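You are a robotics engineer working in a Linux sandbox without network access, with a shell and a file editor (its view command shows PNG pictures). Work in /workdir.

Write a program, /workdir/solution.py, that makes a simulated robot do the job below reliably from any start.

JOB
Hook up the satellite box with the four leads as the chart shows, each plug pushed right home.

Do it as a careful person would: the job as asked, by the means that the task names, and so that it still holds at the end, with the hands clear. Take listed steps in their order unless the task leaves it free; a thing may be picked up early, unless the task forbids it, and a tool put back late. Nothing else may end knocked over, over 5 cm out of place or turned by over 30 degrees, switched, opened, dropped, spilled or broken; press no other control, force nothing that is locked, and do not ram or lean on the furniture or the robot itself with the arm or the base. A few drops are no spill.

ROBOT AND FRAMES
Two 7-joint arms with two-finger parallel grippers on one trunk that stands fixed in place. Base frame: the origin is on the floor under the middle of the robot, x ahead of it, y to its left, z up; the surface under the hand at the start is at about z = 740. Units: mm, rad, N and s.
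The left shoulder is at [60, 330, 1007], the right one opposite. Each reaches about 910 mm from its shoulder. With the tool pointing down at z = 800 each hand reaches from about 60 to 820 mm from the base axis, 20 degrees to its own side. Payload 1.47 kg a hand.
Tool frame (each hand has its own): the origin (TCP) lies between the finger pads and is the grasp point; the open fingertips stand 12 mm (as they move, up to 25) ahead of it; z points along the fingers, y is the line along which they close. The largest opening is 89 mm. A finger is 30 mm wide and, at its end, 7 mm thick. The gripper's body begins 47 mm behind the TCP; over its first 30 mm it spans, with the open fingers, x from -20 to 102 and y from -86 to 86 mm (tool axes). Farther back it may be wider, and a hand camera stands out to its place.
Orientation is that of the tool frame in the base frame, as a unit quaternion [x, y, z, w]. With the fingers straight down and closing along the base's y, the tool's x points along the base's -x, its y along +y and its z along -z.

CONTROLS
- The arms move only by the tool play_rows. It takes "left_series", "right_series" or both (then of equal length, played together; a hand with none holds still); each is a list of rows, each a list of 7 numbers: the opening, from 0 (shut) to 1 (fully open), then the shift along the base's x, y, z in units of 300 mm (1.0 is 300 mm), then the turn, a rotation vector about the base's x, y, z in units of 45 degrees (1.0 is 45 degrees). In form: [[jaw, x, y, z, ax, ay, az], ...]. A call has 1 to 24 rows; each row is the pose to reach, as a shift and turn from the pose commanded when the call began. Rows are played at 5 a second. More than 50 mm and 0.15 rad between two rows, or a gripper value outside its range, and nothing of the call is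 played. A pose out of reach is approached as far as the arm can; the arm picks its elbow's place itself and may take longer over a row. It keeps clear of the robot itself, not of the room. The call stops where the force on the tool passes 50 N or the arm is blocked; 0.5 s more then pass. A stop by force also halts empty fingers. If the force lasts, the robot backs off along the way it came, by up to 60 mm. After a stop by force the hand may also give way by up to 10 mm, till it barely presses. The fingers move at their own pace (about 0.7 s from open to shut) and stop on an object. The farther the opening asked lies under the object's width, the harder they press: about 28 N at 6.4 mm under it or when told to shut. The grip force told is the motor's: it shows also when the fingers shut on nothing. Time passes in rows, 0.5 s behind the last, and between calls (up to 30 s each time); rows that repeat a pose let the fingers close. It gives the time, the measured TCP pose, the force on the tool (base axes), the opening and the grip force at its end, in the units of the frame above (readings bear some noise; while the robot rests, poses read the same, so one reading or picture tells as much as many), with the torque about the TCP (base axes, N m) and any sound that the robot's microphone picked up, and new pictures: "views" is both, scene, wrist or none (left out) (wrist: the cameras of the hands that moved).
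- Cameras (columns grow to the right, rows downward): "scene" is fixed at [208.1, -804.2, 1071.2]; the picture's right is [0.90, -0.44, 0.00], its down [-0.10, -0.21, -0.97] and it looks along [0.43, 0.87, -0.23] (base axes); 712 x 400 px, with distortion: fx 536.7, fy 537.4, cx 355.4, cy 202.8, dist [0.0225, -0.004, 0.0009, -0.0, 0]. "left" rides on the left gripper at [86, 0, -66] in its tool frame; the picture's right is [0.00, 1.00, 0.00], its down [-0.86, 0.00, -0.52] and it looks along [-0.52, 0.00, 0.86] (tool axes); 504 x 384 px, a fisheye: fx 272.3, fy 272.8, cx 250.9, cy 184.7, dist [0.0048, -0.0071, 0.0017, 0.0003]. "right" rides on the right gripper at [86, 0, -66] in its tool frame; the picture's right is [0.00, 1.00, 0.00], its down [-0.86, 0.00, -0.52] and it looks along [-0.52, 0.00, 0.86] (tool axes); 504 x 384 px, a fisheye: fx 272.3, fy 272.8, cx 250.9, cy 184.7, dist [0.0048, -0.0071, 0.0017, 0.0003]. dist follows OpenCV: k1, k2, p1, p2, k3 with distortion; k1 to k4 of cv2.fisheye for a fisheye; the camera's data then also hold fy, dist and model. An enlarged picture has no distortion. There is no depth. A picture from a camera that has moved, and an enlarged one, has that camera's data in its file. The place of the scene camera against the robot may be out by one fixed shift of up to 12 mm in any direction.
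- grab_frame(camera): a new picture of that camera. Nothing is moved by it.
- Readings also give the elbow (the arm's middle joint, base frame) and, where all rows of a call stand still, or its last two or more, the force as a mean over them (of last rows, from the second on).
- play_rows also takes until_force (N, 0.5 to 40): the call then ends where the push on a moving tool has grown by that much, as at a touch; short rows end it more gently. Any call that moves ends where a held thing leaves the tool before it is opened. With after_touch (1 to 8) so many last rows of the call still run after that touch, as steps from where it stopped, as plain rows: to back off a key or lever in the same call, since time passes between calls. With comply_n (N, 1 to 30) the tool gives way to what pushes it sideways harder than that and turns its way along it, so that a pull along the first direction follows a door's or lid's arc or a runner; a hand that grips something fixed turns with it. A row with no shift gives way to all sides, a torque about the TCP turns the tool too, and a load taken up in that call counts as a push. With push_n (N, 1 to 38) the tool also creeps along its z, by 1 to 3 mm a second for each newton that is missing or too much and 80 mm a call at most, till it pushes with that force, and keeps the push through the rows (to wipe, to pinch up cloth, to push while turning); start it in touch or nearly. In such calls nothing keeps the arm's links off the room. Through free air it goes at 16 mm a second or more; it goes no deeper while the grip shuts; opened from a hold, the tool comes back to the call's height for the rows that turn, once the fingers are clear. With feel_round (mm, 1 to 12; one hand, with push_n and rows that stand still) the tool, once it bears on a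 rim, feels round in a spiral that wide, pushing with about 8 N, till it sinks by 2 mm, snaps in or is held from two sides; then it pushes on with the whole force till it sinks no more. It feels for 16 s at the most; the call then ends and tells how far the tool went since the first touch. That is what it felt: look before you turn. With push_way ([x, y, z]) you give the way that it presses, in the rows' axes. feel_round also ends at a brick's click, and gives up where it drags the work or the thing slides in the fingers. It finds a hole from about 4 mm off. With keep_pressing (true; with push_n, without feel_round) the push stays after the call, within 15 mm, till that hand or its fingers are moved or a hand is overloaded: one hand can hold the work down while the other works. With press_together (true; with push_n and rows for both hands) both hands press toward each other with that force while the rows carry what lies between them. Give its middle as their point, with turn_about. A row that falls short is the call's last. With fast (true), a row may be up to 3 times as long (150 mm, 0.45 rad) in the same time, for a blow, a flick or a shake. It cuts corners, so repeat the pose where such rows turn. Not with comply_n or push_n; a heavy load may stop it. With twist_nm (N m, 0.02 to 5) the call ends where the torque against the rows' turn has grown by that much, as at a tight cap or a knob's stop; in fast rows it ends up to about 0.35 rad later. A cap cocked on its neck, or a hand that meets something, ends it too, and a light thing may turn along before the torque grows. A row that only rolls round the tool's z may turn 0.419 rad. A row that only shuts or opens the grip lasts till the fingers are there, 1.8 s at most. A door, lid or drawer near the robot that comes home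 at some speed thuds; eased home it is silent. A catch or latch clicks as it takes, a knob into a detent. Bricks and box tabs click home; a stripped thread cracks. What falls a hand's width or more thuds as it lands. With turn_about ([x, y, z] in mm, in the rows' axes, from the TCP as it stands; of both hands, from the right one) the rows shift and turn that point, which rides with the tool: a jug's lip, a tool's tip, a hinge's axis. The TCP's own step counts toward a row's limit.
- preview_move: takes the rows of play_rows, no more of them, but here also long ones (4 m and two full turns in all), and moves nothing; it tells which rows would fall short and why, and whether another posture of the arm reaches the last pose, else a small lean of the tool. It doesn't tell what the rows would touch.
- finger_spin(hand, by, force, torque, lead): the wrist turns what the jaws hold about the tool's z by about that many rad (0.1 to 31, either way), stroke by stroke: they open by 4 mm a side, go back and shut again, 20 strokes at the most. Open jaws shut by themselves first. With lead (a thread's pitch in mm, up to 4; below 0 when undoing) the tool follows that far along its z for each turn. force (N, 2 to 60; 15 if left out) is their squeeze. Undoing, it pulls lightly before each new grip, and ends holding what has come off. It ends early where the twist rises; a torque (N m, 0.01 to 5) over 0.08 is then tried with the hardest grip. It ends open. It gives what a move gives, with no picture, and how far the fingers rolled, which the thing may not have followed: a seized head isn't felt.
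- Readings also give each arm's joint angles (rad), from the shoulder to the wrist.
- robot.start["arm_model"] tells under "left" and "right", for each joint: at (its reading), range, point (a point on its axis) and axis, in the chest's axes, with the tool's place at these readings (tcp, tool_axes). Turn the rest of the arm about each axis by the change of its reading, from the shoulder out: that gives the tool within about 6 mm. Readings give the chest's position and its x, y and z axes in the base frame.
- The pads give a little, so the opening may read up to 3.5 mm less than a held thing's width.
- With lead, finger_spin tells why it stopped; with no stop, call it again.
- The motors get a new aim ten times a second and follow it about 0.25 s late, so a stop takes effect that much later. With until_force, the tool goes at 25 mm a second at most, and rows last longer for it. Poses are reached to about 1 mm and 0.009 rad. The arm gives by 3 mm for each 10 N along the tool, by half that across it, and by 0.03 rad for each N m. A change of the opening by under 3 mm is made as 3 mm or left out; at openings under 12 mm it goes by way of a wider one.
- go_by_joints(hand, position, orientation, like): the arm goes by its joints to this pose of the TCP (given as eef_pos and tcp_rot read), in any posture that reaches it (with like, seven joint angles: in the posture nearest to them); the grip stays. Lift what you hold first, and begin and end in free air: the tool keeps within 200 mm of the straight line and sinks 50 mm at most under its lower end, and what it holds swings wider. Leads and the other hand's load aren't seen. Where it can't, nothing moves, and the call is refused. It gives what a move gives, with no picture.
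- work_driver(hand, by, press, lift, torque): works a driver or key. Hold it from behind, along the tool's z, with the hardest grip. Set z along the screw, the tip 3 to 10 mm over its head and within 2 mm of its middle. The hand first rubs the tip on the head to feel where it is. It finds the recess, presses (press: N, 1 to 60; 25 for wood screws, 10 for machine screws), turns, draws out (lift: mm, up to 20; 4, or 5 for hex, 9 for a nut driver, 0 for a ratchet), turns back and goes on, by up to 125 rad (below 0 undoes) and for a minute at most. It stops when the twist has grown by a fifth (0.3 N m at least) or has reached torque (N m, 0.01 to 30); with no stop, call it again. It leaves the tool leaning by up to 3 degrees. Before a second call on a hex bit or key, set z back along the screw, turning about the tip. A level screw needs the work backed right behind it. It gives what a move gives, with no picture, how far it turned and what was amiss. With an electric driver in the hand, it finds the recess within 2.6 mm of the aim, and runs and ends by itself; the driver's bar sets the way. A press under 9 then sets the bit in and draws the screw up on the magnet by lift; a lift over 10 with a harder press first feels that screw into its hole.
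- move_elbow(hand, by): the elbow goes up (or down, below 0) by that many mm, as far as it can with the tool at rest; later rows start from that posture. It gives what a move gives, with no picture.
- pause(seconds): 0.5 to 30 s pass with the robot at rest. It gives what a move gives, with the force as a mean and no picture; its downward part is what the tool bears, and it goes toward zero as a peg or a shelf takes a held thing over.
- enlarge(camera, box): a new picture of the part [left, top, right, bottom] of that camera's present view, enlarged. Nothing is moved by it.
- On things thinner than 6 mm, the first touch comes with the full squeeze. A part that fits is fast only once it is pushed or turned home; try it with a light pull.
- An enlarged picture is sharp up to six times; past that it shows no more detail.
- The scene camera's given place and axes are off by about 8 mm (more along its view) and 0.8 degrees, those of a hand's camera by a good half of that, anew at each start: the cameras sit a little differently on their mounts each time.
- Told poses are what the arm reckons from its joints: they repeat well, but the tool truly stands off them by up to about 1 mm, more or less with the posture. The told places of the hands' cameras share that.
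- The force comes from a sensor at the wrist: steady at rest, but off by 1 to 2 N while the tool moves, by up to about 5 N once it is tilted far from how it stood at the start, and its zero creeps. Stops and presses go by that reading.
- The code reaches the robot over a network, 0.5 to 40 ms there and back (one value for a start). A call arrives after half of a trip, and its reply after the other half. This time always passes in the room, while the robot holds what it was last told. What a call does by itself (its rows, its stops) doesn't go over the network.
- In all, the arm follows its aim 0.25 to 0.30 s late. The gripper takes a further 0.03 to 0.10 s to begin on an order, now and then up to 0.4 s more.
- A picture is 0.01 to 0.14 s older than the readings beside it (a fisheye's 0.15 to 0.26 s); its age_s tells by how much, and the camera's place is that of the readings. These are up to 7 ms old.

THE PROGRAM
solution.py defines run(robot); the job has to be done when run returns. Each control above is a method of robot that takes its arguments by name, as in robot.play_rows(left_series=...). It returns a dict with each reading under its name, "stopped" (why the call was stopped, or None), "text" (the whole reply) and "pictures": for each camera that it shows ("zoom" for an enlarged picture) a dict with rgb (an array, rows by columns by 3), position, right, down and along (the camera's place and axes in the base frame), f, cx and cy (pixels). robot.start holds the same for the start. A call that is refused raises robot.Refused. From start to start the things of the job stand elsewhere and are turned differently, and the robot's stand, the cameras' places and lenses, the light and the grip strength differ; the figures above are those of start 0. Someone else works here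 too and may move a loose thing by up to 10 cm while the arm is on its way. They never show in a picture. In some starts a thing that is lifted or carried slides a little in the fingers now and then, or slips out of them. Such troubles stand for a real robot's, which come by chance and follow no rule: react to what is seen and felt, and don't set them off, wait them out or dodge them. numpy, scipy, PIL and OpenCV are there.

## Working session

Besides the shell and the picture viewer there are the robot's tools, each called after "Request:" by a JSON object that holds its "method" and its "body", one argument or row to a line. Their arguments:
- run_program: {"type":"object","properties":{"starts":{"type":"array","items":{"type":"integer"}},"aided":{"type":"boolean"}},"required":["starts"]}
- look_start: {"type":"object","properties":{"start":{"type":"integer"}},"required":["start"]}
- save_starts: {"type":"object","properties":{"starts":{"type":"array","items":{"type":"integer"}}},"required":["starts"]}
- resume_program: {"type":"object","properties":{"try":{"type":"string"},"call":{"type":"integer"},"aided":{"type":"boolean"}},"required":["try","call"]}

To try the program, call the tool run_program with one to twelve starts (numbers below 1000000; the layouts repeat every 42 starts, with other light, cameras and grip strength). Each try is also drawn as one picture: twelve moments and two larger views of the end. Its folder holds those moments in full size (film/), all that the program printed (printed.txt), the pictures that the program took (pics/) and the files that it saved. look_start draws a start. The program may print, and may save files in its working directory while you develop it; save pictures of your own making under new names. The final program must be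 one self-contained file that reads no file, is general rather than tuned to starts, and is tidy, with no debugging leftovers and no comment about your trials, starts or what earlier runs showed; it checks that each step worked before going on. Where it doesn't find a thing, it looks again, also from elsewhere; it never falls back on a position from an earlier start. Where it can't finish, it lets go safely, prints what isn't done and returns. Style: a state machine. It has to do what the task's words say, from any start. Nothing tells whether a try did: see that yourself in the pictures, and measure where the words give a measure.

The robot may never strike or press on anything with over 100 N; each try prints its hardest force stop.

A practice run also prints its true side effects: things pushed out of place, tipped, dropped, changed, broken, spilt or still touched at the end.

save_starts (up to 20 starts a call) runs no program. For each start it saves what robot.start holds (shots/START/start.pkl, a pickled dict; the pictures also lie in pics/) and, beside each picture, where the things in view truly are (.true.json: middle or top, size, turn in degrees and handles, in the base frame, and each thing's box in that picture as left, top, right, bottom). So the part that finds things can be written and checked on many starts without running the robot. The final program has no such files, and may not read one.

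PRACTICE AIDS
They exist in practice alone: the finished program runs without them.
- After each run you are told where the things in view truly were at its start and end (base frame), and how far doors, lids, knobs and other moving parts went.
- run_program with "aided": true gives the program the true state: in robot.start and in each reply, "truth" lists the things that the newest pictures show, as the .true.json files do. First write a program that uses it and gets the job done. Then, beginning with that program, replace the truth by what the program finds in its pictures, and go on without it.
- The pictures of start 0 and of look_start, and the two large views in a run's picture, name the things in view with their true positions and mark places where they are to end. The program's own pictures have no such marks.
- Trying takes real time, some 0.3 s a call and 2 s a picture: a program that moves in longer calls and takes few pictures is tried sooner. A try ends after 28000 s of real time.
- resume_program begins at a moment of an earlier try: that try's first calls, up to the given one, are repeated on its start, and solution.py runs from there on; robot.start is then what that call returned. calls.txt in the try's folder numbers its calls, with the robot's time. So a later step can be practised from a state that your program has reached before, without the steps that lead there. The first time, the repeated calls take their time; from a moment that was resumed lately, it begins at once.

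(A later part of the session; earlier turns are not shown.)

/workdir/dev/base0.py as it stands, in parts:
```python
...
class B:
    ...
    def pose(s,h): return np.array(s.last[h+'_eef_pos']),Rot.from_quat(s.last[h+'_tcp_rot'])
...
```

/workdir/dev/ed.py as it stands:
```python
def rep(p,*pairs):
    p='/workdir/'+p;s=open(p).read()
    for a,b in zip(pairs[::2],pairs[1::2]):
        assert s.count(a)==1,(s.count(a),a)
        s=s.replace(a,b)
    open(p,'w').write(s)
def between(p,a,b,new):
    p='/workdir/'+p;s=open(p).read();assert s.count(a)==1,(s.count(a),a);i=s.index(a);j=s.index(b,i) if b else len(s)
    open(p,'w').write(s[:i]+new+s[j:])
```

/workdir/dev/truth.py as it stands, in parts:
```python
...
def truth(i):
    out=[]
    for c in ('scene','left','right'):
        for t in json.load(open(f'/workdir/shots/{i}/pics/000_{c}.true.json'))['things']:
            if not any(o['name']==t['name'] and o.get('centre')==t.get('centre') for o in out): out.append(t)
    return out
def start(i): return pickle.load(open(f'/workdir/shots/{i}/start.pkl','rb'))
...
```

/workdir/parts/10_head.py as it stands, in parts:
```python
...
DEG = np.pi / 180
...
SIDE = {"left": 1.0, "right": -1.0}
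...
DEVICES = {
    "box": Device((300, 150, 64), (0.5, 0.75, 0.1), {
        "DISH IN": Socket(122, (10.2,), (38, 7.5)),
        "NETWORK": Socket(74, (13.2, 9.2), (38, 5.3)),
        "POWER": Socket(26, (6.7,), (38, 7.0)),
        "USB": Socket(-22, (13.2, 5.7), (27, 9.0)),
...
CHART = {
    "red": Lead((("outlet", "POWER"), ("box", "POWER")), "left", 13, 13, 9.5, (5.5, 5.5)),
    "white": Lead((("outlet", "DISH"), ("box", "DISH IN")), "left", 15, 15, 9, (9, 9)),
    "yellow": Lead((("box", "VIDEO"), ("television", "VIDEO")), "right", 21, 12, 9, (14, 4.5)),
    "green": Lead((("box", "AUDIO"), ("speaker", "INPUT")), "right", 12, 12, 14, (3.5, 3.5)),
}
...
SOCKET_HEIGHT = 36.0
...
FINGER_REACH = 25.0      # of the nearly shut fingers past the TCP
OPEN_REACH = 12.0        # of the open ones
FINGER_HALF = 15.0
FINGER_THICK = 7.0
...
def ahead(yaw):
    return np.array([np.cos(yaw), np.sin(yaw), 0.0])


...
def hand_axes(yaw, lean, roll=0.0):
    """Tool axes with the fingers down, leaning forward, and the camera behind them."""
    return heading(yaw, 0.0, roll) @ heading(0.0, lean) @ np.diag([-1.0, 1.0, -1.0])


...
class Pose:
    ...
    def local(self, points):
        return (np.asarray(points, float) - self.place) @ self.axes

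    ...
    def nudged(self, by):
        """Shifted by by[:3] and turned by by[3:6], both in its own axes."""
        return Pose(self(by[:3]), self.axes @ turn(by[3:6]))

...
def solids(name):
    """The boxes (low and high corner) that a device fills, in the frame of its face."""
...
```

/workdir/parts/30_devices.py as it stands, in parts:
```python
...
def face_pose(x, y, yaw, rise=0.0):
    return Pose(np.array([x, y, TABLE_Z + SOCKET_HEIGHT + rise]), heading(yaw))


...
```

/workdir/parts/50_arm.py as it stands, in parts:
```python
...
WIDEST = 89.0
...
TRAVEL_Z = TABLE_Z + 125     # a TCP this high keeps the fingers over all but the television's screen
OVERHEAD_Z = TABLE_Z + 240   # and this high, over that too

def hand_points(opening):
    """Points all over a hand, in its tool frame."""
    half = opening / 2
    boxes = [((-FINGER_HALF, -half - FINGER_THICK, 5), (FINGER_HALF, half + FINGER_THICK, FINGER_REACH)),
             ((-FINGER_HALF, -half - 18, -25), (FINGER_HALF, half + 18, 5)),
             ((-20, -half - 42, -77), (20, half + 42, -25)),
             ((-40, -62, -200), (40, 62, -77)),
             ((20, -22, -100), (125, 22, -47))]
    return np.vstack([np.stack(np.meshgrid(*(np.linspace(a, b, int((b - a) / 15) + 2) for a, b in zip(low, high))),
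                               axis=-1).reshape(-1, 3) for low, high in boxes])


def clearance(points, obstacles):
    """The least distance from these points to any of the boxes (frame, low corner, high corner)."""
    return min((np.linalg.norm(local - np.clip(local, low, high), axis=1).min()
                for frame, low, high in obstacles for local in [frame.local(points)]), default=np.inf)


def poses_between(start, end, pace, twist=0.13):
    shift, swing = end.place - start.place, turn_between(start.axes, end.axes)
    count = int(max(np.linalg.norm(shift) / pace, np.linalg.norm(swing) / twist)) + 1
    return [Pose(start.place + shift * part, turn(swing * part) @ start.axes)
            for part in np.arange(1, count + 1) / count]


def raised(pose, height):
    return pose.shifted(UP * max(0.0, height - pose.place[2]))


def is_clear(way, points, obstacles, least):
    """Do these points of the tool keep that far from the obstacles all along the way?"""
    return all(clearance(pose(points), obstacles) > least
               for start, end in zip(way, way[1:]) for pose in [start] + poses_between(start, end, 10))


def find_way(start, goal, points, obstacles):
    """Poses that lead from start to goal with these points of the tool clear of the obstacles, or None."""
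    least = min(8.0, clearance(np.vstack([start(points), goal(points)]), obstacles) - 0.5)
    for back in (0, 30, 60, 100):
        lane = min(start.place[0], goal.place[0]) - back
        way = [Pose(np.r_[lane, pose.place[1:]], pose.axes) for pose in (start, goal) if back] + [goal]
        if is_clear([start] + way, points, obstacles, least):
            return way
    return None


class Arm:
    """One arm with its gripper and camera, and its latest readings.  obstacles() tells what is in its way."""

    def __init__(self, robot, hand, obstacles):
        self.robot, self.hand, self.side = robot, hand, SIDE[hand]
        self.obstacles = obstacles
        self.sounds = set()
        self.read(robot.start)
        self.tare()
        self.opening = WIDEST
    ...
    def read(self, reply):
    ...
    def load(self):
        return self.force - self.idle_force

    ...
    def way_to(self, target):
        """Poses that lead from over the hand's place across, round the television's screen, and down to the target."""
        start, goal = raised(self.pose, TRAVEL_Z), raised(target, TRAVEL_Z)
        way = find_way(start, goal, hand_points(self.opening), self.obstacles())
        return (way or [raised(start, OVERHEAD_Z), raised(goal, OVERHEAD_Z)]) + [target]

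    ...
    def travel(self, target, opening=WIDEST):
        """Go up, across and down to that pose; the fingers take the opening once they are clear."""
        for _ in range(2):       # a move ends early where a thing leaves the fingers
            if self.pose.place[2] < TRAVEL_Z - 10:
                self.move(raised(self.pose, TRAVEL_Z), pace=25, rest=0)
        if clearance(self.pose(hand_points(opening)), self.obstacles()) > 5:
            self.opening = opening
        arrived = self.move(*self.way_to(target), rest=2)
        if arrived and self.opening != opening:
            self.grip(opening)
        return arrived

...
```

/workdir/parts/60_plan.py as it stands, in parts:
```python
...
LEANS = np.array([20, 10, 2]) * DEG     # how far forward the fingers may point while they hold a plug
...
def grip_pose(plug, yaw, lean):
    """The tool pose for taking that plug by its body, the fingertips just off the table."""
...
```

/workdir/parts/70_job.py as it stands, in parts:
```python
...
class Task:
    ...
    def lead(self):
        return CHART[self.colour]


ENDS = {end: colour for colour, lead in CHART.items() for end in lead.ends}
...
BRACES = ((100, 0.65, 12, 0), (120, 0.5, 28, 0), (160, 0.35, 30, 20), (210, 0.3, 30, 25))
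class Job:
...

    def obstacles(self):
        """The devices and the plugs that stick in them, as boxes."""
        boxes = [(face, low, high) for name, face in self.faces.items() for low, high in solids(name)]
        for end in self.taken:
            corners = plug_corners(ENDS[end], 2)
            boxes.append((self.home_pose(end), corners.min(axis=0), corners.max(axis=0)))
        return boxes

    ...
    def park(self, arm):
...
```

```bash
cd /workdir && sed -n 451,600p parts/70_job.py; cat parts/99_debug.py; cat parts/60_plan.py
```

```text
            if socket is None:
                break
            task.socket = socket
            goal = self.sighting_pose()
            if (np.linalg.norm(goal.place - arm.pose.place) < 2.5
                    and np.linalg.norm(turn_between(arm.pose.axes, goal.axes)) < 1.5 * DEG):
                return State.ENTER
            if not arm.move(goal, until_force=5, rest=2):
                break
        return State.PUT_DOWN

    def enter(self):
        arm, task = self.arm, self.task
        axes = task.socket.axes
        if not arm.move(self.before_socket(8), until_force=4, rest=3):
            return State.WITHDRAW
        arm.tare()
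        for _ in range(30):
            tip = self.nose_tip()
            log("      ", tip, arm.load @ axes)  #D
            if -arm.load @ axes[:, 0] > 1 or tip[0] > 8:
                break
            swing = turn_between((arm.pose @ task.held).axes, axes) * (0.5 if tip[0] < -4 else 0)
            arm.nudge(axes @ np.r_[np.clip(-tip[0] / 3, 1.2, 4), 0.4 * ([0, 0.2] - tip[1:])], swing, rest=2)
        if tip[0] < 8:
            self.press(STEADY_PUSH)
            depth = self.nose_tip()[0]
            if depth - tip[0] > 0.9 or 1.6 < depth < 4:
                return State.BRACE
        log("   PUSHED", task.colour, task.end, "MISS", self.nose_tip(), arm.load @ axes)  #D
        arm.ease_off()
        return State.WITHDRAW

    def withdraw(self):
        arm, task = self.arm, self.task
        task.misses += 1
        arm.move(arm.pose.shifted(-task.socket.axes[:, 0] * (self.nose_tip()[0] + STAND_OFF)), pace=4, rest=2)
        self.taken.discard(task.end)
        return State.ALIGN if task.misses < 3 else State.PUT_DOWN

    def brace(self):
        task, helper = self.task, self.helper
        name = task.end[0]
        task.steady = DEVICES[name].screwed_down
        if name == "box":
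            face, (width, depth, height) = self.faces[name], DEVICES[name].size
            for beside, back, lean, yaw in BRACES:
                across = face.local(task.socket.place)[1] + helper.side * beside
                spot = face([back * depth, np.clip(across, 60 - width / 2, width / 2 - 60), height - SOCKET_HEIGHT])
                axes = hand_axes(-helper.side * yaw * DEG, lean * DEG)
                touch = Pose(spot - axes @ [FINGER_HALF, 0, OPEN_REACH], axes)
                if helper.can_travel(touch.shifted(-UP * 25)):
                    task.steady = helper.hold_down(touch)
                    break
        return State.PUSH

    def push(self):
        arm, task = self.arm, self.task
        name, firm = task.end[0], HARDEST_PUSH + 5 * task.pushes
        strokes = () if DEVICES[name].screwed_down else (TAP,) if task.end in self.snapped else SHOVES[task.pushes]
        for stroke in strokes:
            self.press(firm if task.steady else STEADY_PUSH)
            stroke = min(stroke, self.leeway(name) + task.lead.nose - 4 - self.nose_tip()[0])
            if "snap" not in arm.sounds and stroke > 0 and np.linalg.norm(arm.load) < HARDEST_PUSH:
                log("    shove", stroke)  #D
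                arm.nudge(task.socket.axes[:, 0] * stroke, rest=3, fast=True)
        self.press(firm)
        log("   PUSHED", task.colour, task.end, "snap" in arm.sounds, self.nose_tip(), arm.load)  #D
        if "snap" in arm.sounds:
            arm.sounds.remove("snap")
            self.snapped.add(task.end)
        return State.RELEASE

    def release(self):
        arm, task = self.arm, self.task
        name, forward = task.end[0], task.socket.axes[:, 0]
        if not DEVICES[name].screwed_down:
            slide = max(0, self.nose_tip()[0] - task.lead.nose)
            self.slid[name] += slide
            self.faces[name] = self.faces[name].shifted(forward * slide)
        arm.ease_off()
        self.park(self.helper)
        arm.grip(task.lead.width + 10)
        self.taken.add(task.end)
        arm.move(arm.pose.shifted(UP * 30 - forward * 6), pace=10)
        arm.posture = ELBOW_OUT
        return State.CHECK

    def check(self):
        task = self.task
        task.pushes += 1
        plug = self.look_at_seat(task.end, strict=task.pushes == 1 and self.leeway(task.end[0]) > 10)
        if plug is None or task.end in self.seated or task.pushes > 2:
            return State.CHOOSE
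        task.plug, task.socket, task.opening = plug, self.socket(task.end), task.lead.width + 12
        task.grip = grip_pose(plug, task.socket.yaw, task.lean)
        return State.GRASP

    def put_down(self):
        arm, task = self.arm, self.task
        if arm.width > 2:
            start = raised(arm.pose, CARRY_Z)
            way = find_way(start, raised(task.grip, CARRY_Z), hand_points(task.lead.width), self.obstacles()) or []
            if arm.move(start, *way, until_force=6):
                arm.move(arm.pose.shifted(UP * (task.grip.place[2] + 1 - arm.pose.place[2])), until_force=3)
        arm.grip(task.lead.width + 12)
        return State.CHOOSE

    def verify(self):
        for arm in self.arms.values():
            arm.sounds.discard("pop")
        for end in [end for end in ENDS if end in self.taken]:
            plug = self.look_at_seat(end)
            if plug is not None and end not in self.seated and self.tries[end] < MOST_TRIES:
                self.tries[end] += 3
                self.task = Task(ENDS[end], end, plug)
                return State.CHECK
        return State.FINISH if len(self.taken) == len(ENDS) else State.CHOOSE

    def finish(self):
        for arm in sorted(self.arms.values(), key=lambda arm: arm.pose.place[2]):
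            self.park(arm)
        for end, colour in ENDS.items():
            if end not in self.seated:
                print(f"Not done: the {colour} lead is not in the {end[0]}'s {end[1]} socket.")


def run(robot):
    Job(robot).run()
import pickle, traceback, sys  #D
np.set_printoptions(precision=1, suppress=True, linewidth=200, floatmode="fixed")  #D
KEPT, COUNT, LOG = [], Counter(), sys.stdout  #D
def log(*a): print(*[str(x).replace("\n", " | ") for x in a], *(["@%d p%d t%.0f" % (COUNT["call"], COUNT["pic"], COUNT["t"])] if str(a[0])[:1] != " " else []), file=LOG, flush=True)  #D
def keep(*a): KEPT.append((COUNT["pic"],) + tuple((x.place, x.axes) if isinstance(x, Pose) else x for x in a))  #D
class Spy:  #D
    def __init__(s, r): s.r, s.start, s.Refused = r, r.start, r.Refused  #D
    def __getattr__(s, n):  #D
        def f(**k):  #D
            o = getattr(s.r, n)(**k); COUNT["call"] += 1; COUNT["t"] = o.get("clock", COUNT["t"])  #D
            for p in o["pictures"].values():  #D
                COUNT["pic"] += 1; keep("pic", k.get("camera"), {a: b for a, b in p.items() if a != "rgb"}, o.get("truth"))  #D
            return o  #D
        return f  #D
def run(robot):  #D
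    global LOG; LOG = open("log.txt", "w")  #D
    try: Job(Spy(robot)).run()  #D
    except Exception: traceback.print_exc(file=sys.stdout)  #D
    pickle.dump(KEPT, open("kept.pkl", "wb"))  #D
# ------------------------------------------------------------------ planning

LEANS = np.array([20, 10, 2]) * DEG     # how far forward the fingers may point while they hold a plug
BARE_FRONT = 4.5                        # so much of a plug's body stands out before the fingers
SPECKS = 5                              # square mm of another lead that don't count as being in the way


@dataclass
class Pinch:
    """A hold on a plug or on its cord that is good for dragging it."""
    tool: Pose
    width: float         # of what is held
    top: float           # its height over the table
    distance: float      # from the plug's middle

    @property
    def opening(self):
        return self.width + 9


def cheapest_first(rated):
    return [item for _, item in sorted(rated, key=lambda pair: pair[0])]


def grip_pose(plug, yaw, lean):
    """The tool pose for taking that plug by its body, the fingertips just off the table."""
    pitch = np.clip(plug.pitch, -lean, LEANS[0] + 3 * DEG - lean)
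    axes = hand_axes(0, lean)
    toe, heel = axes @ [-FINGER_HALF, 0, FINGER_REACH], axes @ [FINGER_HALF, 0, FINGER_REACH]
    tool = Pose(plug.place, heading(yaw, pitch)) @ Pose(np.array([BODY / 2 - BARE_FRONT - toe[0], 0, -6 - heel[2]]), axes)
    return raised(tool, TABLE_Z + 1.6 - (tool.axes @ [FINGER_HALF, 0, FINGER_REACH])[2])


def squared(held):
    """A plug's pose in the tool's frame once the pads have centred and squared it."""
    forward, left = unit(held.axes[:, 0] * [1, 0, 1]), np.array([0.0, 1.0, 0.0])
    return Pose(held.place * [1, 0, 1], np.column_stack([forward, left, np.cross(forward, left)]))


def good_hold(held):
    """Can a plug that is held so be pushed home, with the hand clear of the device and the table?"""
    toe = held.local([-FINGER_HALF, 0, FINGER_REACH])
    return toe[0] < BODY / 2 - 1 and -5 * DEG < np.arcsin(held.axes[2, 0]) < 37 * DEG


def free_opening(table, colour, plug):
    """The widest opening at which the fingers fit round that plug clear of other leads, or None."""
    for spare in (14, 10, 6):
        opening = CHART[colour].width + spare
        if table.crowding(colour, plug, -26, 13, opening / 2 + FINGER_THICK) <= SPECKS:
            return opening
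    return None


def pinches(table, colour, plug, used):
    """Holds for dragging that plug, the nearest and freest first; holds like those used before come later."""
    lead = CHART[colour]
    holds = [(Pose(plug([x, 0, 0]), heading(plug.yaw)), lead.width, lead.height) for x in (0, -8, 8, -18, 18)]
    holds += [(frame, 2 * CORD, 2 * CORD) for frame in table.cord(colour, plug)[::2] if table.covers(frame.place)]
    rated = []
    for frame, width, top in holds:
        distance = np.linalg.norm(frame.place - plug.place)
        crowding = sum(table.crowding(colour, frame, -18, 18, width / 2 + spare) for spare in (4, 8, 13))
        on_body = distance < BODY
        over_table = 0.8 if not on_body else 2.0 if crowding <= SPECKS else 2 * CORD + 1.5
        cost = (0.15 if on_body else 0.5) * crowding + 0.4 * distance
        cost += sum(60 * (abs(distance - other.distance) < 25) for other in used)
        for yaw in sorted((frame.yaw, wrap(frame.yaw + np.pi)), key=abs):
            tool = Pose(np.r_[frame.place[:2], TABLE_Z + over_table + FINGER_REACH], hand_axes(yaw, 0))
            rated.append((cost, Pinch(tool, width, top, distance)))
    return cheapest_first(rated)


def resting_places(table, colour, plug, obstacles, drawback):
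    """Poses near a plug where it would be easier to take, the best first; drawback rates a place."""
    half, rated = CHART[colour].width / 2, []
    shifts = [np.zeros(3)] + [far * ahead(way) for far in (25, 45, 70, 100) for way in np.arange(12) * 30 * DEG]
    for swing in {np.clip(-plug.yaw, -most, most) for most in (0.0, 45 * DEG, 90 * DEG)}:
        for shift in shifts[int(abs(swing) < 20 * DEG):]:
            place = lying_pose(colour, *(plug.place + shift)[:2], plug.yaw + swing)
            points = place(plug_corners(colour, 12))
            if table.covers(points) and clearance(points, obstacles) > 15:
                cost = np.linalg.norm(shift) + 70 * abs(place.yaw) + drawback(place)
                cost += 2 * max(0, 40 - clearance(points + UP * SOCKET_HEIGHT, obstacles))
                cost += 300 * (table.crowding(colour, place, -35, 30, half + 16) > SPECKS)
                cost += 45 * (table.crowding(colour, place, -60, 40, half + 32) > SPECKS)
                rated.append((cost, place))
    return cheapest_first(rated)


def drag_goals(pinch, plug, places):
    """Where the tool has to go to bring a plug to each of these places.  Far down the cord it can only pull."""
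    pull = unit((pinch.tool.place - plug.place)[:2])
    if pinch.distance < 80:
        return [place @ plug.inverse() @ pinch.tool for place in places]
    return [pinch.tool.shifted(place.place - plug.place) for place in places
            if (place.place - plug.place)[:2] @ pull > 30]
```

```bash
cd /workdir && cat dev/ed.py dev/rep.py dev/build.sh dev/final.sh dev/pp.py; cat dev/rl.py; ls runs | tail -30
```

```text
def rep(p,*pairs):
    p='/workdir/'+p;s=open(p).read()
    for a,b in zip(pairs[::2],pairs[1::2]):
        assert s.count(a)==1,(s.count(a),a)
        s=s.replace(a,b)
    open(p,'w').write(s)
def between(p,a,b,new):
    p='/workdir/'+p;s=open(p).read();assert s.count(a)==1,(s.count(a),a);i=s.index(a);j=s.index(b,i) if b else len(s)
    open(p,'w').write(s[:i]+new+s[j:])
"""python3 dev/rep.py 014 [-v]: compact story of each try"""
import sys,glob,re,pickle,numpy as np
AB={'SURVEY':'S','CALIBRATE':'K','CHOOSE':'','MEASURE':'','INSPECT':'i','CLEAR':'[CLEAR]','GRASP':'g','CARRY':'c','ALIGN':'a','ENTER':'e','PUSH':'p','BRACE':'','WITHDRAW':'w','RELEASE':'','CHECK':'','PUT_DOWN':'[DOWN]','VERIFY':' V','FINISH':' F'}
for run in sorted([r for a in sys.argv[1:] if a[0]!='-' for r in glob.glob('/workdir/runs/'+a+('' if 'start' in a else '_*'))],key=lambda s:(s[:17],int(s.split('start')[1]))):
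    s='';notes=[];first={};last={};name=None
    for l in open(run+'/log.txt'):
        w=l.split()
        if len(w)<2:continue
        if l[0]!=' ':
            s+=AB.get(w[0],w[0]);st=w[0];t=w[-1];p=w[-2]
            if w[0]=='MEASURE':q=l.split("'");s+=' '+q[1][0].upper()+q[3][0]+':'
        elif w[0]=='hold':s+='H'
        elif w[0]=='shove':s+='>'
        elif w[0]=='PUSHED':s+='*' if 'True' in l else '[MISS]' if 'MISS' in l else '[NOSNAP]'
        elif w[0]=='SEAT':
            g,sh=[float(x) for x in l.split(')')[1].split()[:2]]
            if not -.8<g<.7 or sh<.6:s+=f'[gap{g} {sh}]'
        elif w[0]=='face':name=w[1]
        elif w[0]=='socket':
            v=np.array([float(x) for x in re.findall(r'-?\d+\.\d+',l.split('mid')[1])]);first.setdefault(name,v);last[name]=v
        elif w[0]=='untwist':s+='U' if 'Refused' not in l else '[Urefused]'
        elif w[0]=='!' and ':' in s and not(st in('CHECK','RELEASE') and 'held thing left' in l):s+='!';notes.append(p+l.rstrip()[:200])
        elif w[0]=='reach?':s+='?';notes.append(p+l.rstrip().replace('hand would fall short','').replace(' (1 is at the shoulder)','')[:130])
        elif w[0]=='search' and 'K' in s:s+='[search]'
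        elif w[0]=='held':
            v=np.array([float(x) for x in re.findall(r'-?\d+\.\d+',l)])
            if v[0]<.8 or abs(v[1:4]).max()>2 or abs(v[4:]).max()>4:s+='~';notes.append(p+l.rstrip())
    print(run.split('/')[-1],t,s.replace('U','').replace('igcae?Hp','H').replace('igcaep','.').replace('igcaeHp','H').replace('SK ',''),' slid',*[f'{n[0]}{np.linalg.norm((last[n]-first[n])[:2]):.0f}' for n in sorted(first) if n!='outlet'],open(run+'/printed.txt').read()[-600:].strip())
    if '-v' in sys.argv:
        for n in notes[:8]:print('     ',n)
# dev build keeps lines marked #D; final.sh strips them
cd /workdir; cat parts/*.py > ${1:-solution.py}
cd /workdir; cat parts/*.py | grep -v '#D$' > solution.py; python3 -m py_compile solution.py
"""python3 dev/pp.py 015_start2 61 62 ... : montage (turned upright) of the n-th pictures (1-based; log 'pN' = N taken so far)"""
import sys,glob,cv2,numpy as np
ims=[];run=None
for a in sys.argv[1:]:
    if '_' in a:run=a;fs=sorted([f for f in glob.glob(f'/workdir/runs/{run}/pics/*.png') if '/000_' not in f],key=lambda f:int(f.split('/')[-1].split('_')[0]));continue
    for n in (range(int(a.split('-')[0]),int(a.split('-')[1])+1) if '-' in a else [int(a)]):
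        im=cv2.imread(fs[n-1])[::-1,::-1];s=480/max(im.shape[:2]);im=cv2.resize(im,None,fx=s,fy=s,interpolation=cv2.INTER_AREA)
        c=np.zeros((480,480,3),np.uint8);c[:im.shape[0],:im.shape[1]]=im
        cv2.putText(c,f'{run} {n}',(5,20),0,.6,(0,255,255),2);ims.append(c)
k=min(len(ims),4 if len(ims)>6 or len(ims)==4 else 3)
while len(ims)%k:ims.append(ims[0]*0)
cv2.imwrite('/workdir/v/a.png',np.vstack([np.hstack(ims[i:i+k]) for i in range(0,len(ims),k)]))
"""load pictures of a dev run as Views"""
import sys,glob,pickle,cv2,numpy as np
sys.path.insert(0,'/workdir')
import importlib.util
exec(''.join(open(f).read() for f in sorted(glob.glob('/workdir/parts/*.py'))).replace('@dataclass','@dataclass'),globals())
class Run:
    def __init__(s,name):
        s.dir='/workdir/runs/'+name;s.kept=pickle.load(open(s.dir+'/kept.pkl','rb'))
        s.files=sorted([f for f in glob.glob(s.dir+'/pics/*.png') if '/000_' not in f],key=lambda f:int(f.split('/')[-1].split('_')[0]))
        s.fix={k[2]:k[3] for k in s.kept if k[1]=='fix'};s.pics={k[0]:k for k in s.kept if k[1]=='pic'}
    def view(s,n):
        k=s.pics[n];return View(dict(k[3],rgb=cv2.imread(s.files[n-1])[...,::-1]),s.fix.get(k[2],np.zeros(7)))
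    def of(s,tag):return [k for k in s.kept if k[1]==tag]
def overlay(view,colour,poses,gripped=True,z=1.5):
    im=cv2.resize(np.clip(view.rgb[...,::-1]*1.5,0,255).astype(np.uint8),None,fx=z,fy=z)
    for p,c in zip(poses,[(0,255,255),(255,0,255),(255,255,0)]):
        for q in view.project(p(plug_outline(colour,p.local(view.eye),gripped)[0])):cv2.circle(im,(int((q[0]+.5)*z),int((q[1]+.5)*z)),1,c,-1)
    return im[::-1,::-1]
020_start9
021_start14
021_start16
021_start27
021_start28
021_start29
021_start3
021_start31
021_start9
022_start9
023_start16
023_start27
023_start29
023_start37
023_start4
023_start40
023_start41
023_start9
024_start127
024_start131
024_start132
024_start133
024_start134
024_start135
024_start136
024_start137
024_start138
024_start139
024_start141
024_start153
```

```bash
cd /workdir && python3 dev/rep.py 024 -v; grep -n -B6 -A10 '!' runs/024_start127/log.txt | grep -v 'held thing' | cut -c1-220 | head -90; ls runs/024_start127; head -5 runs/024_start127/calls.txt
```

```text
024_start127 t723 Yb:H* Yt:.>* Wo:.* Gb:H* Gs:.>* Ro:.*[gap-1.0 0.9] Wb:H* Rb:igcae!p>>[NOSNAP][search] V F  slid b40 s3 t3 
      p21   reach? [719.7 -58.7 793.9] left : row 2 (row 2: the arm is stretched; short by 5.0 mm and 0.0 rad; another posture of the arm r
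      p74   ! right stopped in row 19 (right hand): the force on the tool passed its limit at 60 N (the readin snap [ 562.0 -101.1  862.4] [-3.6 -1.0 -0.2] []
024_start131 t862 Wb:igcae??Hp* Wo:.* Yt:.>>*[gap0.7 0.92]gp>[NOSNAP] Gb:H* Rb:i[CLEAR] Ro:.* Gs:.>* Rb:H* Yb:i[CLEAR] Yb:H[NOSNAP][gap4.1 0.91]gHp* V F  slid b5 s2 t17 
      p21   reach? [741.4 198.0 793.1] right : row 2, 3 (row 2: the arm is stretched; short by 125.0 mm and 0.035 rad; no clear posture rea
      p21   reach? [716.1 176.2 795.9] right : row 2, 3 (row 2: the arm is stretched; short by 29.0 mm and 0.017 rad; no clear posture reac
      p78   reach? [750.5 102.8 793.5] right : row 2, 3 (row 2: the arm is stretched; short by 64.0 mm and 0.017 rad; no clear posture reac
024_start132 t804 Yb:H* Wb:H* Wo:.* Yt:.>* Gb:H* Gs:.>* Ro:.* Rb:i[CLEAR]! Rb:i[CLEAR]! Rb:i[CLEAR] Rb:H* V[gap0.8 0.97] F  slid b5 s3 t4 
      p29   reach? [709.9 176.4 793.5] right : row 2, 3 (row 2: the arm is stretched; short by 80.0 mm and 0.035 rad; no clear posture reac
      p74   ! left stopped in row 3 (left hand): the force on the tool changed by as much as was asked; the c None [500.3 250.7 778.1] [0.6 0.0 0.0] []
      p78   ! left stopped in row 2 (left hand): the force on the tool changed by as much as was asked; the c None [460.2 251.5 769.3] [ 0.2 -0.5  2.6] []
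      p89   reach? [706.4  80.9 793.6] right : row 2 (row 2: the arm is stretched; short by 6.0 mm and 0.0 rad; another posture of the arm 
024_start133 t706 Yb:H* Wb:H* Wo:.* Yt:.>* Gb:H* Rb:H* Ro:.* Gs:.>* V F  slid b6 s4 t1 
024_start134 t772 Yt:.>* Yb:H* Wo:.* Gb:H* Gs:.>* Ro:.* Rb:H* Wb:i[CLEAR]! Wb:i[CLEAR] Wb:H* V F  slid b6 s2 t3 
      p70   reach? [653.1 -54.7 794.4] right : row 4, 5 (row 4: the arm would meet the other arm; short by 197.0 mm and 0.0 rad; another po
      p74   ! left stopped in row 2 (left hand): the force on the tool changed by as much as was asked; the c None [444.4  61.6 768.6] [0.1 0.1 1.7] []
024_start135 t789 Yb:H* Yt:.>>*[gap0.7 0.92]gp>[NOSNAP] Wo:.* Wb:i??gcaeHp* Gb:H* Rb:i[CLEAR]! Ro:.* Gs:.>* Rb:i[CLEAR] Rb:H* V F  slid b3 s2 t20 
      p44   reach? [516.8 228.7 799.2] left : row 2, 3, 4, 5 (row 2: joint 2, 7 at its end; short by 3.0 mm and 0.087 rad; another posture 
      p44   reach? [520.3 228.7 797.8] left : row 3, 4 (row 3: joint 2, 7 at its end; short by 72.0 mm and 0.0 rad; another posture of the 
      p62   ! left stopped in row 2 (left hand): the force on the tool changed by as much as was asked; the c None [392.9 208.2 769.0] [-0.3 -0.1  0.8] []
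024_start136 t812 Wb:H* Yt:.>* Yb:H* Wo:.*[gap-0.8 0.94] Rb:H>>[NOSNAP]gHp[NOSNAP] Gb:H* Gs:.* Ro:.* V F  slid b12 s2 t2 
      p21   reach? [758.8  79.0 794.3] right : row 2, 3 (row 2: the arm is stretched; short by 58.0 mm and 0.017 rad; no clear posture reac
      p38   reach? [752.7  35.6 793.5] left : row 2, 3 (row 2: joint 1 at its end; short by 19.0 mm and 0.0 rad; another posture of the arm
      p64   reach? [770.5  87.1 793.1] left : row 2 (row 2: joint 1 at its end; short by 6.0 mm and 0.0 rad; another posture of the arm rea
024_start137 t708 Yb:H* Wo:.* Wb:H* Yt:.>* Gb:H* Rb:H* Ro:.* Gs:.>* V[gap-1.4 0.97] F  slid b5 s1 t3 
      p38   reach? [712.5  92.5 793.9] right : row 2, 3 (row 2: the arm is stretched; short by 21.0 mm and 0.0 rad; no clear posture reache
      p62   reach? [723.4  -2.8 794.7] right : row 4, 5 (row 4: the arm would meet the other arm; short by 202.0 mm and 0.0 rad; another po
024_start138 t753 Yb:H* Yt:.>>* Wo:.* Gb:H* Gs:.>* Ro:.* Wb:H* Rb:H* V F  slid b4 s2 t13 
      p68   reach? [741.9  38.6 793.6] right : row 2, 3 (row 2: the arm is stretched; short by 14.0 mm and 0.0 rad; no clear posture reache
024_start139 t697 Wb:H* Wo:.* Yt:.>* Gb:H* Yb:H* Rb:H* Ro:.* Gs:.>* V F  slid b5 s2 t2 
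      p21   reach? [771.3  91.1 793.2] right : row 2, 3 (row 2: the arm is stretched; short by 79.0 mm and 0.035 rad; no clear posture reac
      p54   reach? [774.9  49.5 794.0] left : row 2, 3 (row 2: joint 1 at its end; short by 32.0 mm and 0.017 rad; another posture of the a
      p62   reach? [776.7  -4.7 793.3] right : row 2, 3 (row 2: the arm is stretched; short by 26.0 mm and 0.017 rad; no clear posture reac
024_start141 t727 Wo:.* Wb:igcae??Hp* Yb:H* Yt:.>>*[gap0.7 0.91]gp>[NOSNAP] Gb:H* Rb:H* Ro:.* Gs:.* V F  slid b2 s1 t15 
      p30   reach? [788.3 190.3 793.7] right : row 2, 3 (row 2: the arm is stretched; short by 162.0 mm and 0.052 rad; no clear posture rea
      p30   reach? [761.5 170.1 796.5] right : row 2, 3 (row 2: the arm is stretched; short by 67.0 mm and 0.052 rad; no clear posture reac
      p65   reach? [790.0  94.9 794.1] right : row 2, 3 (row 2: the arm is stretched; short by 101.0 mm and 0.035 rad; no clear posture rea
024_start153 t784 Yb:H* Wb:igcae??Hp* Yt:.>>*[gap0.7 0.91]gp>[NOSNAP] Gb:i??gcaeHp* Rb:igcae??Hp* Gs:[search].>* Wo:i???[CLEAR]? Wo:.* Ro:.* V F  slid b4 s2 t21 
      p33   reach? [788.9 202.6 793.3] right : row 2, 3 (row 2: the arm is stretched; short by 169.0 mm and 0.052 rad; no clear posture rea
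      p33   reach? [765.5 179.1 796.2] right : row 2, 3 (row 2: the arm is stretched; short by 76.0 mm and 0.052 rad; no clear posture reac
      p51   reach? [668.6 124.6 871.7] right : row 2, 3 (row 2: the arm is stretched; short by 27.0 mm and 0.332 rad; no clear posture reac
      p51   reach? [647.1 124.6 877.3] right : row 2, 3 (row 2: the arm is stretched; short by 29.0 mm and 0.175 rad; no clear posture reac
      p65   reach? [805.7 108.0 793.3] right : row 2, 3 (row 2: the arm is stretched; short by 124.0 mm and 0.052 rad; no clear posture rea
      p65   reach? [781.5  88.8 796.1] right : row 2, 3 (row 2: the arm is stretched; short by 25.0 mm and 0.017 rad; no clear posture reac
      p80   reach? [676.9 411.6 798.9] left : row 2, 3, 4 (row 2: joint 7 at its end; short by 5.0 mm and 0.07 rad; another posture of the 
      p80   reach? [680.5 411.6 797.5] left : row 2, 3, 4 (row 2: joint 7 at its end; short by 3.0 mm and 0.035 rad; another posture of the
366-       [10.1  0.4  0.1] [-25.8   2.5   3.5]
367-       [12.5  1.4 -0.6] [-24.7   2.1   2.5]
368-       [12.5  1.4 -0.6] [-24.7   2.1   2.5]
369-       [12.5  1.4 -0.6] [-24.7   2.1   2.5]
370-   PUSHED white ('box', 'DISH IN') True [12.5  1.4 -0.6] [-24.7   2.2   2.5]
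371-RELEASE ('white', ('box', 'DISH IN')) @459 p67 t599
373-   parked right [ 0.8 -0.8 -0.8  2.3 -0.6  1.5 -2.9]
374-CHECK ('white', ('box', 'DISH IN')) @468 p67 t613
375-   face box 0.86 0.94
376-   socket [616.3  84.6 776.6] -0.8 moved [-0.1  1.4  0.1] mid [689.5 -38.4 776.4]
377-   SEAT ('box', 'DISH IN') 0.5 0.97 [-0.5 -0.1  0.0]
378-CHOOSE ('white', ('box', 'DISH IN')) @472 p68 t616
379-    [('r', 'b', 531.0, 102.0, 20, 2.0)]
380-MEASURE ('red', ('box', 'POWER')) @475 p69 t618
381-   face box 0.91 1.0
382-   socket [614.4 -10.9 776.9] -0.7 moved [-0.5  0.4  0.3] mid [689.1 -37.8 776.9]
--
404-       [ 3.9 -0.3 -0.3] [-3.0  0.4 -0.8]
405-       [ 4.5 -0.3 -0.2] [-4.8  0.7  0.6]
406-       [ 5.3 -0.4 -0.4] [-6.7  1.5  0.9]
407-       [ 5.9  0.0 -0.3] [-8.0  0.9  0.6]
408-       [ 7.1 -0.1 -0.1] [-9.1  1.2  1.1]
409-BRACE ('red', ('box', 'POWER')) @505 p74 t659
410:   ! right stopped in row 19 (right hand): the force on the tool passed its limit at 60 N (the readin snap [ 562.0 -101.1  862.4] [-3.6 -1.0 -0.2] []
411-PUSH ('red', ('box', 'POWER')) @507 p74 t663
412-       [ 7.1 -0.1 -0.1] [-9.1  1.2  1.1]
413-    shove 9
414-       [26.0 11.4 -2.2] [-20.5   4.8   5.9]
415-       [26.0 11.5 -2.3] [-20.1   3.5   4.2]
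416-       [26.0 11.4 -2.3] [-16.9   2.1   1.7]
417-    shove 13
418-       [40.3 11.1 -2.3] [-14.3   1.1   0.3]
419-   PUSHED red ('box', 'POWER') False [40.3 11.1 -2.3] [-14.3   1.2   0.3]
420-RELEASE ('red', ('box', 'POWER')) @511 p74 t668
calls.txt
film
film.png
kept.pkl
log.txt
pics
printed.txt
solution.py
1 2.2 s play_rows
2 2.2 s grab_frame
3 9.0 s play_rows
4 9.0 s grab_frame
5 11.3 s play_rows
```

```bash
cd /workdir/dev && cat > e25.py <<'EOF'
from ed import *
between('parts/50_arm.py','def hand_points(opening):','def clearance(', '''def hand_boxes(opening):
    """The boxes (low and high corner) that fingers, gripper, wrist and camera fill, in the tool frame."""
    half = opening / 2
    return [((-FINGER_HALF, -half - FINGER_THICK, 5), (FINGER_HALF, half + FINGER_THICK, FINGER_REACH)),
            ((-FINGER_HALF, -half - 18, -25), (FINGER_HALF, half + 18, 5)),
            ((-20, -half - 42, -77), (20, half + 42, -25)),
            ((-40, -62, -260), (40, 62, -77)),
            ((20, -22, -100), (125, 22, -47))]


def hand_points(opening):
    """Points all over a hand, in its tool frame."""
    return np.vstack([np.stack(np.meshgrid(*(np.linspace(a, b, int((b - a) / 15) + 2) for a, b in zip(low, high))),
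                               axis=-1).reshape(-1, 3) for low, high in hand_boxes(opening)])


''')
between('parts/50_arm.py','def find_way(','class Arm:', '''def find_way(start, goal, points, obstacles, heights=()):
    """Poses that lead from start to goal with these points of the tool clear of the obstacles, or None.

    It is the shortest of the ways that go straight, pass nearer to the robot or pass at one of these heights.
    """
    least = min(8.0, clearance(np.vstack([start(points), goal(points)]), obstacles) - 0.5)
    lanes = min(start.place[0], goal.place[0]) - np.array([30, 60, 100])
    detours = [[Pose(np.r_[lane, pose.place[1:]], pose.axes) for pose in (start, goal)] for lane in lanes]
    detours += [[raised(start, height), raised(goal, height)] for height in heights]
    ways = sorted(([start, *detour, goal] for detour in [[]] + detours), key=way_length)
    return next((way[1:] for way in ways if is_clear(way, points, obstacles, least)), None)


''')
rep('parts/50_arm.py','def is_clear(way','''def way_length(way):
    return sum(np.linalg.norm(end.place - start.place) for start, end in zip(way, way[1:]))


def is_clear(way''',
'obstacles() tells what is in its way.','obstacles(arm) tells what is in its way.',
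'hand_points(self.opening), self.obstacles())','hand_points(self.opening), self.obstacles(self), (TRAVEL_Z + 55, OVERHEAD_Z))',
'hand_points(opening)), self.obstacles())','hand_points(opening)), self.obstacles(self))',
'across, round the television\'s screen, and down to the target','across, round what is in the way, and down to the target')
rep('parts/70_job.py','''    def obstacles(self):
        """The devices and the plugs that stick in them, as boxes."""
        boxes = [(face, low, high) for name, face in self.faces.items() for low, high in solids(name)]
''','''    def obstacles(self, arm):
        """The devices, the plugs that stick in them and the other hand, as boxes."""
        other = self.other(arm)
        boxes = [(face, low, high) for name, face in self.faces.items() for low, high in solids(name)]
        boxes += [(other.pose, low, high) for low, high in hand_boxes(other.width)]
''','''    @property
    def helper(self):
        return next(arm for arm in self.arms.values() if arm is not self.arm)
''','''    def other(self, arm):
        return next(other for other in self.arms.values() if other is not arm)
''','task, helper = self.task, self.helper','task, helper = self.task, self.other(self.arm)',
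'self.park(self.helper)','self.park(self.other(arm))')
import re
p='/workdir/parts/70_job.py';s=open(p).read();print(s.count('self.obstacles()'));s=s.replace('self.obstacles()','self.obstacles(arm)');open(p,'w').write(s)
EOF
PYTHONPATH=. python3 e25.py; cd ..; grep -n "obstacles(" parts/*.py | cut -c1-170; ls shots | wc -l; ls shots/1; cat shots/1/*scene*.true.json 2>/dev/null | head -c 1500 || true; ls shots/1/pics; cat dev/t_face.py | head -30
```

```text
5
parts/50_arm.py:68:    """One arm with its gripper and camera, and its latest readings.  obstacles(arm) tells what is in its way."""
parts/50_arm.py:146:        way = find_way(start, goal, hand_points(self.opening), self.obstacles(self), (TRAVEL_Z + 55, OVERHEAD_Z))
parts/50_arm.py:157:        if clearance(self.pose(hand_points(opening)), self.obstacles(self)) > 5:
parts/70_job.py:106:    def obstacles(self, arm):
parts/70_job.py:141:        poses = [pose for pose in poses if clearance(pose(hand_points(WIDEST)), self.obstacles(arm)) > 10]
parts/70_job.py:371:            if (is_clear([raised(grip, CARRY_Z), grip], hand_points(opening), self.obstacles(arm), 3)
parts/70_job.py:392:        plug, obstacles = lying_pose(task.colour, *task.plug.place[:2], task.plug.yaw), self.obstacles(arm)
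parts/70_job.py:441:        way = find_way(arm.pose, raised(self.before_socket(STAND_OFF + 10), CARRY_Z), points, self.obstacles(arm))
parts/70_job.py:554:            way = find_way(start, raised(task.grip, CARRY_Z), hand_points(task.lead.width), self.obstacles(arm)) or []
48
pics
start.pkl
000_left.json
000_left.png
000_left.true.json
000_right.json
000_right.png
000_right.true.json
000_scene.json
000_scene.png
000_scene.true.json
"""centre_face scores on recorded socket pictures: right pose, and one pitch off"""
import sys,re; sys.path.insert(0,'/workdir/dev')
import rl; from rl import *
rl.log=lambda *a:None
res={}
for d in sorted(glob.glob('/workdir/runs/021_start*')):
    r=Run(d.split('/')[-1]);taken=set();L=open(d+'/log.txt').read().split('\n')
    for i,l in enumerate(L):
        if l.startswith('RELEASE'):q=l.split("'");taken.add((q[3],q[5]))
        if l.startswith(('CHECK','MEASURE')):
            q=l.split("'");name,label=q[3],q[5];j=i+1
            while L[j][:1]==' ':j+=1
            n=int(L[j].split()[-2][1:]);s=[x for x in L[i:j] if ' socket' in x]
            if not s:continue
            old=[x for x in L[i:j] if ' face' in x][-1].split()[2]
            v=[float(x) for x in re.findall(r'-?\d+\.\d+',s[-1])]
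            f=face_pose(v[0],v[1],v[3]*DEG).nudged([0,-DEVICES[name].sockets[label].offset,0,0,0,0]);view=r.view(n);out=[]
            for off in ([6,5],[0,48],[0,-48],[40,0]):
                g=f.nudged([*off,0,0,0,0]);dev=DEVICES[name]
                labels=[a for a,s in dev.sockets.items() if view.shows(view.project(g([[0,s.offset+k,0] for k in(-20,20)])),8).all()]
                if not labels: out.append(0);continue
                h,sc=centre_face(view,name,g,labels,taken);m=measure_face(view,name,g,taken)
                if off==[6,5]:out+=[sc,rl.fit_face.share,np.linalg.norm(h.place-f.place),np.linalg.norm(m[0].place-f.place) if m else 99]
                else:out.append(rl.fit_face.share*(sc>.45))
            res.setdefault((name,sum(t[0]==name for t in taken)),[]).append([float(old)]+out)
np.set_printoptions(precision=2)
for k in sorted(res):a=np.array(res[k]);print(k,len(a),'old/new min',a[:,:3].min(0),'err',a[:,3:5].max(0),'wrong max',a[:,5:].max(0))
```

```bash
cd /workdir && python3 -c "
import json;d=json.load(open('shots/1/pics/000_scene.true.json'))
print(json.dumps(d)[:1800])"; grep -n "def face_pose" -A5 parts/30_devices.py; ls dev
```

```text
{"time_s": 0.0, "things": [{"name": "red lead", "centre": [436.0, 250.0, 743.0], "corners": [[569.0, 363.0, 746.0], [440.0, 377.0, 742.0], [380.0, 132.0, 745.0], [491.0, 84.0, 746.0]], "top_z": 746.0, "box": [292, 136, 342, 186]}, {"name": "red plug", "centre": [591.0, 357.0, 746.0], "size": [13.0, 13.0, 50.0], "yaw": -106.0, "tilt": 90, "foot_top_z": [740.0, 753.0], "box": [349, 133, 356, 138]}, {"name": "red plug", "centre": [513.0, 77.0, 747.0], "size": [13.0, 13.0, 50.0], "yaw": -106.0, "tilt": 90, "foot_top_z": [740.0, 753.0], "box": [342, 182, 361, 188]}, {"name": "white lead", "centre": [455.0, 119.0, 743.0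], "corners": [[514.0, 38.0, 747.0], [516.0, 198.0, 747.0], [434.0, 181.0, 742.0], [436.0, 54.0, 742.0]], "top_z": 747.0, "box": [312, 162, 355, 198]}, {"name": "white plug", "centre": [539.0, 198.0, 747.0], "size": [15.0, 15.0, 49.0], "yaw": -91.0, "tilt": 90, "foot_top_z": [740.0, 755.0], "box": [341, 158, 358, 165]}, {"name": "white plug", "centre": [536.0, 38.0, 747.0], "size": [15.0, 15.0, 49.0], "yaw": -91.0, "tilt": 90, "foot_top_z": [740.0, 755.0], "box": [355, 187, 374, 196]}, {"name": "yellow lead", "centre": [343.0, -225.0, 743.0], "corners": [[422.0, -163.0, 746.0], [343.0, -159.0, 742.0], [310.0, -284.0, 742.0], [382.0, -318.0, 746.0]], "top_z": 746.0, "box": [291, 250, 339, 311]}, {"name": "yellow plug", "centre": [443.0, -168.0, 746.0], "size": [21.0, 12.0, 49.0], "yaw": -104.0, "tilt": 90, "foot_top_z": [740.0, 752.0], "box": [339, 245, 363, 255]}, {"name": "yellow plug", "centre": [404.0, -323.0, 746.0], "size": [21.0, 12.0, 49.0], "yaw": -104.0, "tilt": 90, "foot_top_z": [740.0, 752.0], "box": [339, 303, 366, 315]}, {"name": "green lead", "centre": [279.0, -290.0, 724.0], "corners": [[417.0, -434.0, 746.0], [331.0, -96.0, 747.0], [232.0, -132.
9:def face_pose(x, y, yaw, rise=0.0):
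10-    return Pose(np.array([x, y, TABLE_Z + SOCKET_HEIGHT + rise]), heading(yaw))
11-
12-
13-def detail(image):
14-    return image - cv2.blur(image, (17, 17))
ba0.py
base0.py
build.sh
cal.pkl
data.py
e25.py
ed.py
exp1.py
final.sh
gaps.py
kin.py
mont.py
ortho0.py
pp.py
prof.py
rep.py
rl.py
sol.py
t1.py
t_dev.py
t_face.py
t_held.py
t_map.py
t_plug.py
truth.py
x1.py
x2.py
```

```bash
cd /workdir && cat dev/truth.py | head -30; python3 -c "
import json;d=json.load(open('shots/1/pics/000_scene.true.json'))
for t in d['things']:
    if 'lead' not in t['name'] and 'plug' not in t['name']:print(json.dumps(t)[:260])"
```

```text
import json,pickle,numpy as np
def truth(i):
    out=[]
    for c in ('scene','left','right'):
        for t in json.load(open(f'/workdir/shots/{i}/pics/000_{c}.true.json'))['things']:
            if not any(o['name']==t['name'] and o.get('centre')==t.get('centre') for o in out): out.append(t)
    return out
def start(i): return pickle.load(open(f'/workdir/shots/{i}/start.pkl','rb'))
if __name__=='__main__':
  for i in list(range(46))+[84,85]:
    T=truth(i); s=start(i)
    line=f'{i:2d} '
    for t in T:
        if 'lead' in t['name']: continue
        n=t['name']
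        line+=f"{n[0] if 'plug' in n else n[:3]}({t['centre'][0]:.0f},{t['centre'][1]:.0f},{t['yaw']+90:.0f}{'' if t['tilt'] in (0,90,89) else ',T%d'%t['tilt']}) "
    print(line,'z',min(t['foot_top_z'][0] for t in T if 'foot_top_z' in t))
{"name": "portable television", "centre": [672.0, -309.0, 835.0], "size": [170.0, 163.0, 190.0], "yaw": -93.0, "tilt": 0, "foot_top_z": [740.0, 930.0], "box": [429, 172, 569, 310]}
{"name": "speaker", "centre": [635.0, -474.0, 780.0], "size": [110.0, 140.0, 80.0], "yaw": -86.0, "tilt": 0, "foot_top_z": [740.0, 820.0], "box": [456, 286, 581, 392]}
{"name": "satellite box", "centre": [686.0, -39.0, 772.0], "size": [300.0, 150.0, 64.0], "yaw": -91.0, "tilt": 0, "foot_top_z": [740.0, 804.0], "box": [387, 149, 493, 243]}
```

```bash
cd /workdir && cat > dev/t_brace.py <<'EOF'
import sys,time; sys.path.insert(0,'/workdir/dev')
import rl; from rl import *
from truth import truth
N={'portable television':'television','speaker':'speaker','satellite box':'box'}
from collections import defaultdict
res=defaultdict(list)
def along(way,pts,obs): return min(clearance(p(pts),obs) for a,b in zip(way,way[1:]) for p in poses_between(a,b,10))
T0=0
for i in range(42):
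    faces={}
    for t in truth(i):
        if t['name'] in N:
            n=N[t['name']];yaw=(t['yaw']+90)*DEG;c=np.array(t['centre'])-ahead(yaw)*DEVICES[n].size[1]/2
            faces[n]=face_pose(c[0],c[1],yaw)
    dev=[(f,l,h) for n,f in faces.items() for l,h in solids(n)]
    for end,colour in ENDS.items():
        if end[0]!='box':continue
        face=faces['box'];lead=CHART[colour];side=-SIDE[lead.hand]
        sock=Pose(face([0,DEVICES['box'].sockets[end[1]].offset,0]),face.axes)
        for wl in (LEANS[0],LEANS[2]):
          work=grip_pose(sock.nudged([-18,0,0,0,0,0]),sock.yaw,wl)
          hand=[(work,l,h) for l,h in hand_boxes(lead.width)]
          width,depth,height=DEVICES['box'].size
          for k,(beside,back,lean,yaw) in enumerate(BRACES):
            across=face.local(sock.place)[1]+side*beside
            spot=face([back*depth,np.clip(across,60-width/2,width/2-60),height-SOCKET_HEIGHT])
            axes=hand_axes(-side*yaw*DEG,lean*DEG);touch=Pose(spot-axes@[FINGER_HALF,0,OPEN_REACH],axes)
            rest=Pose(np.array([370.,face.place[1]+side*400,1020]),hand_axes(0,0));pts=hand_points(WIDEST)
            t=time.time();way=find_way(rest,raised(touch,TRAVEL_Z),pts,dev+hand,(TRAVEL_Z+55,OVERHEAD_Z));T0=max(T0,time.time()-t)
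            kind='none' if way is None else 'direct' if len(way)==1 else 'z%d'%way[1].place[2] if way[1].place[2]>870 else 'lane'
            if way is None: way=[rest,raised(touch,OVERHEAD_Z)]
            way=[rest]+way+[touch]
            res[colour,k,round(wl/DEG)].append((kind,clearance(touch(pts),hand),along(way,pts,hand),clearance(touch(pts),dev[:0]+[d for d in dev if d[0] is not face]),along(way,pts,[d for d in dev if d[0] is not face]),i))
for k,v in sorted(res.items()):
    a=np.array([x[1:] for x in v]);print(k,dict(Counter(x[0] for x in v)),a[:,:4].min(0),a[a[:,3].argmin(),4])
print(T0)
EOF
time python3 dev/t_brace.py
```

```text
Traceback (most recent call last):
  File "/workdir/dev/t_brace.py", line 18, in <module>
    face=faces['box'];lead=CHART[colour];side=-SIDE[lead.hand]
         ~~~~~^^^^^^^
KeyError: 'box'

real	0m10.303s
user	0m10.042s
sys	0m0.142s
```

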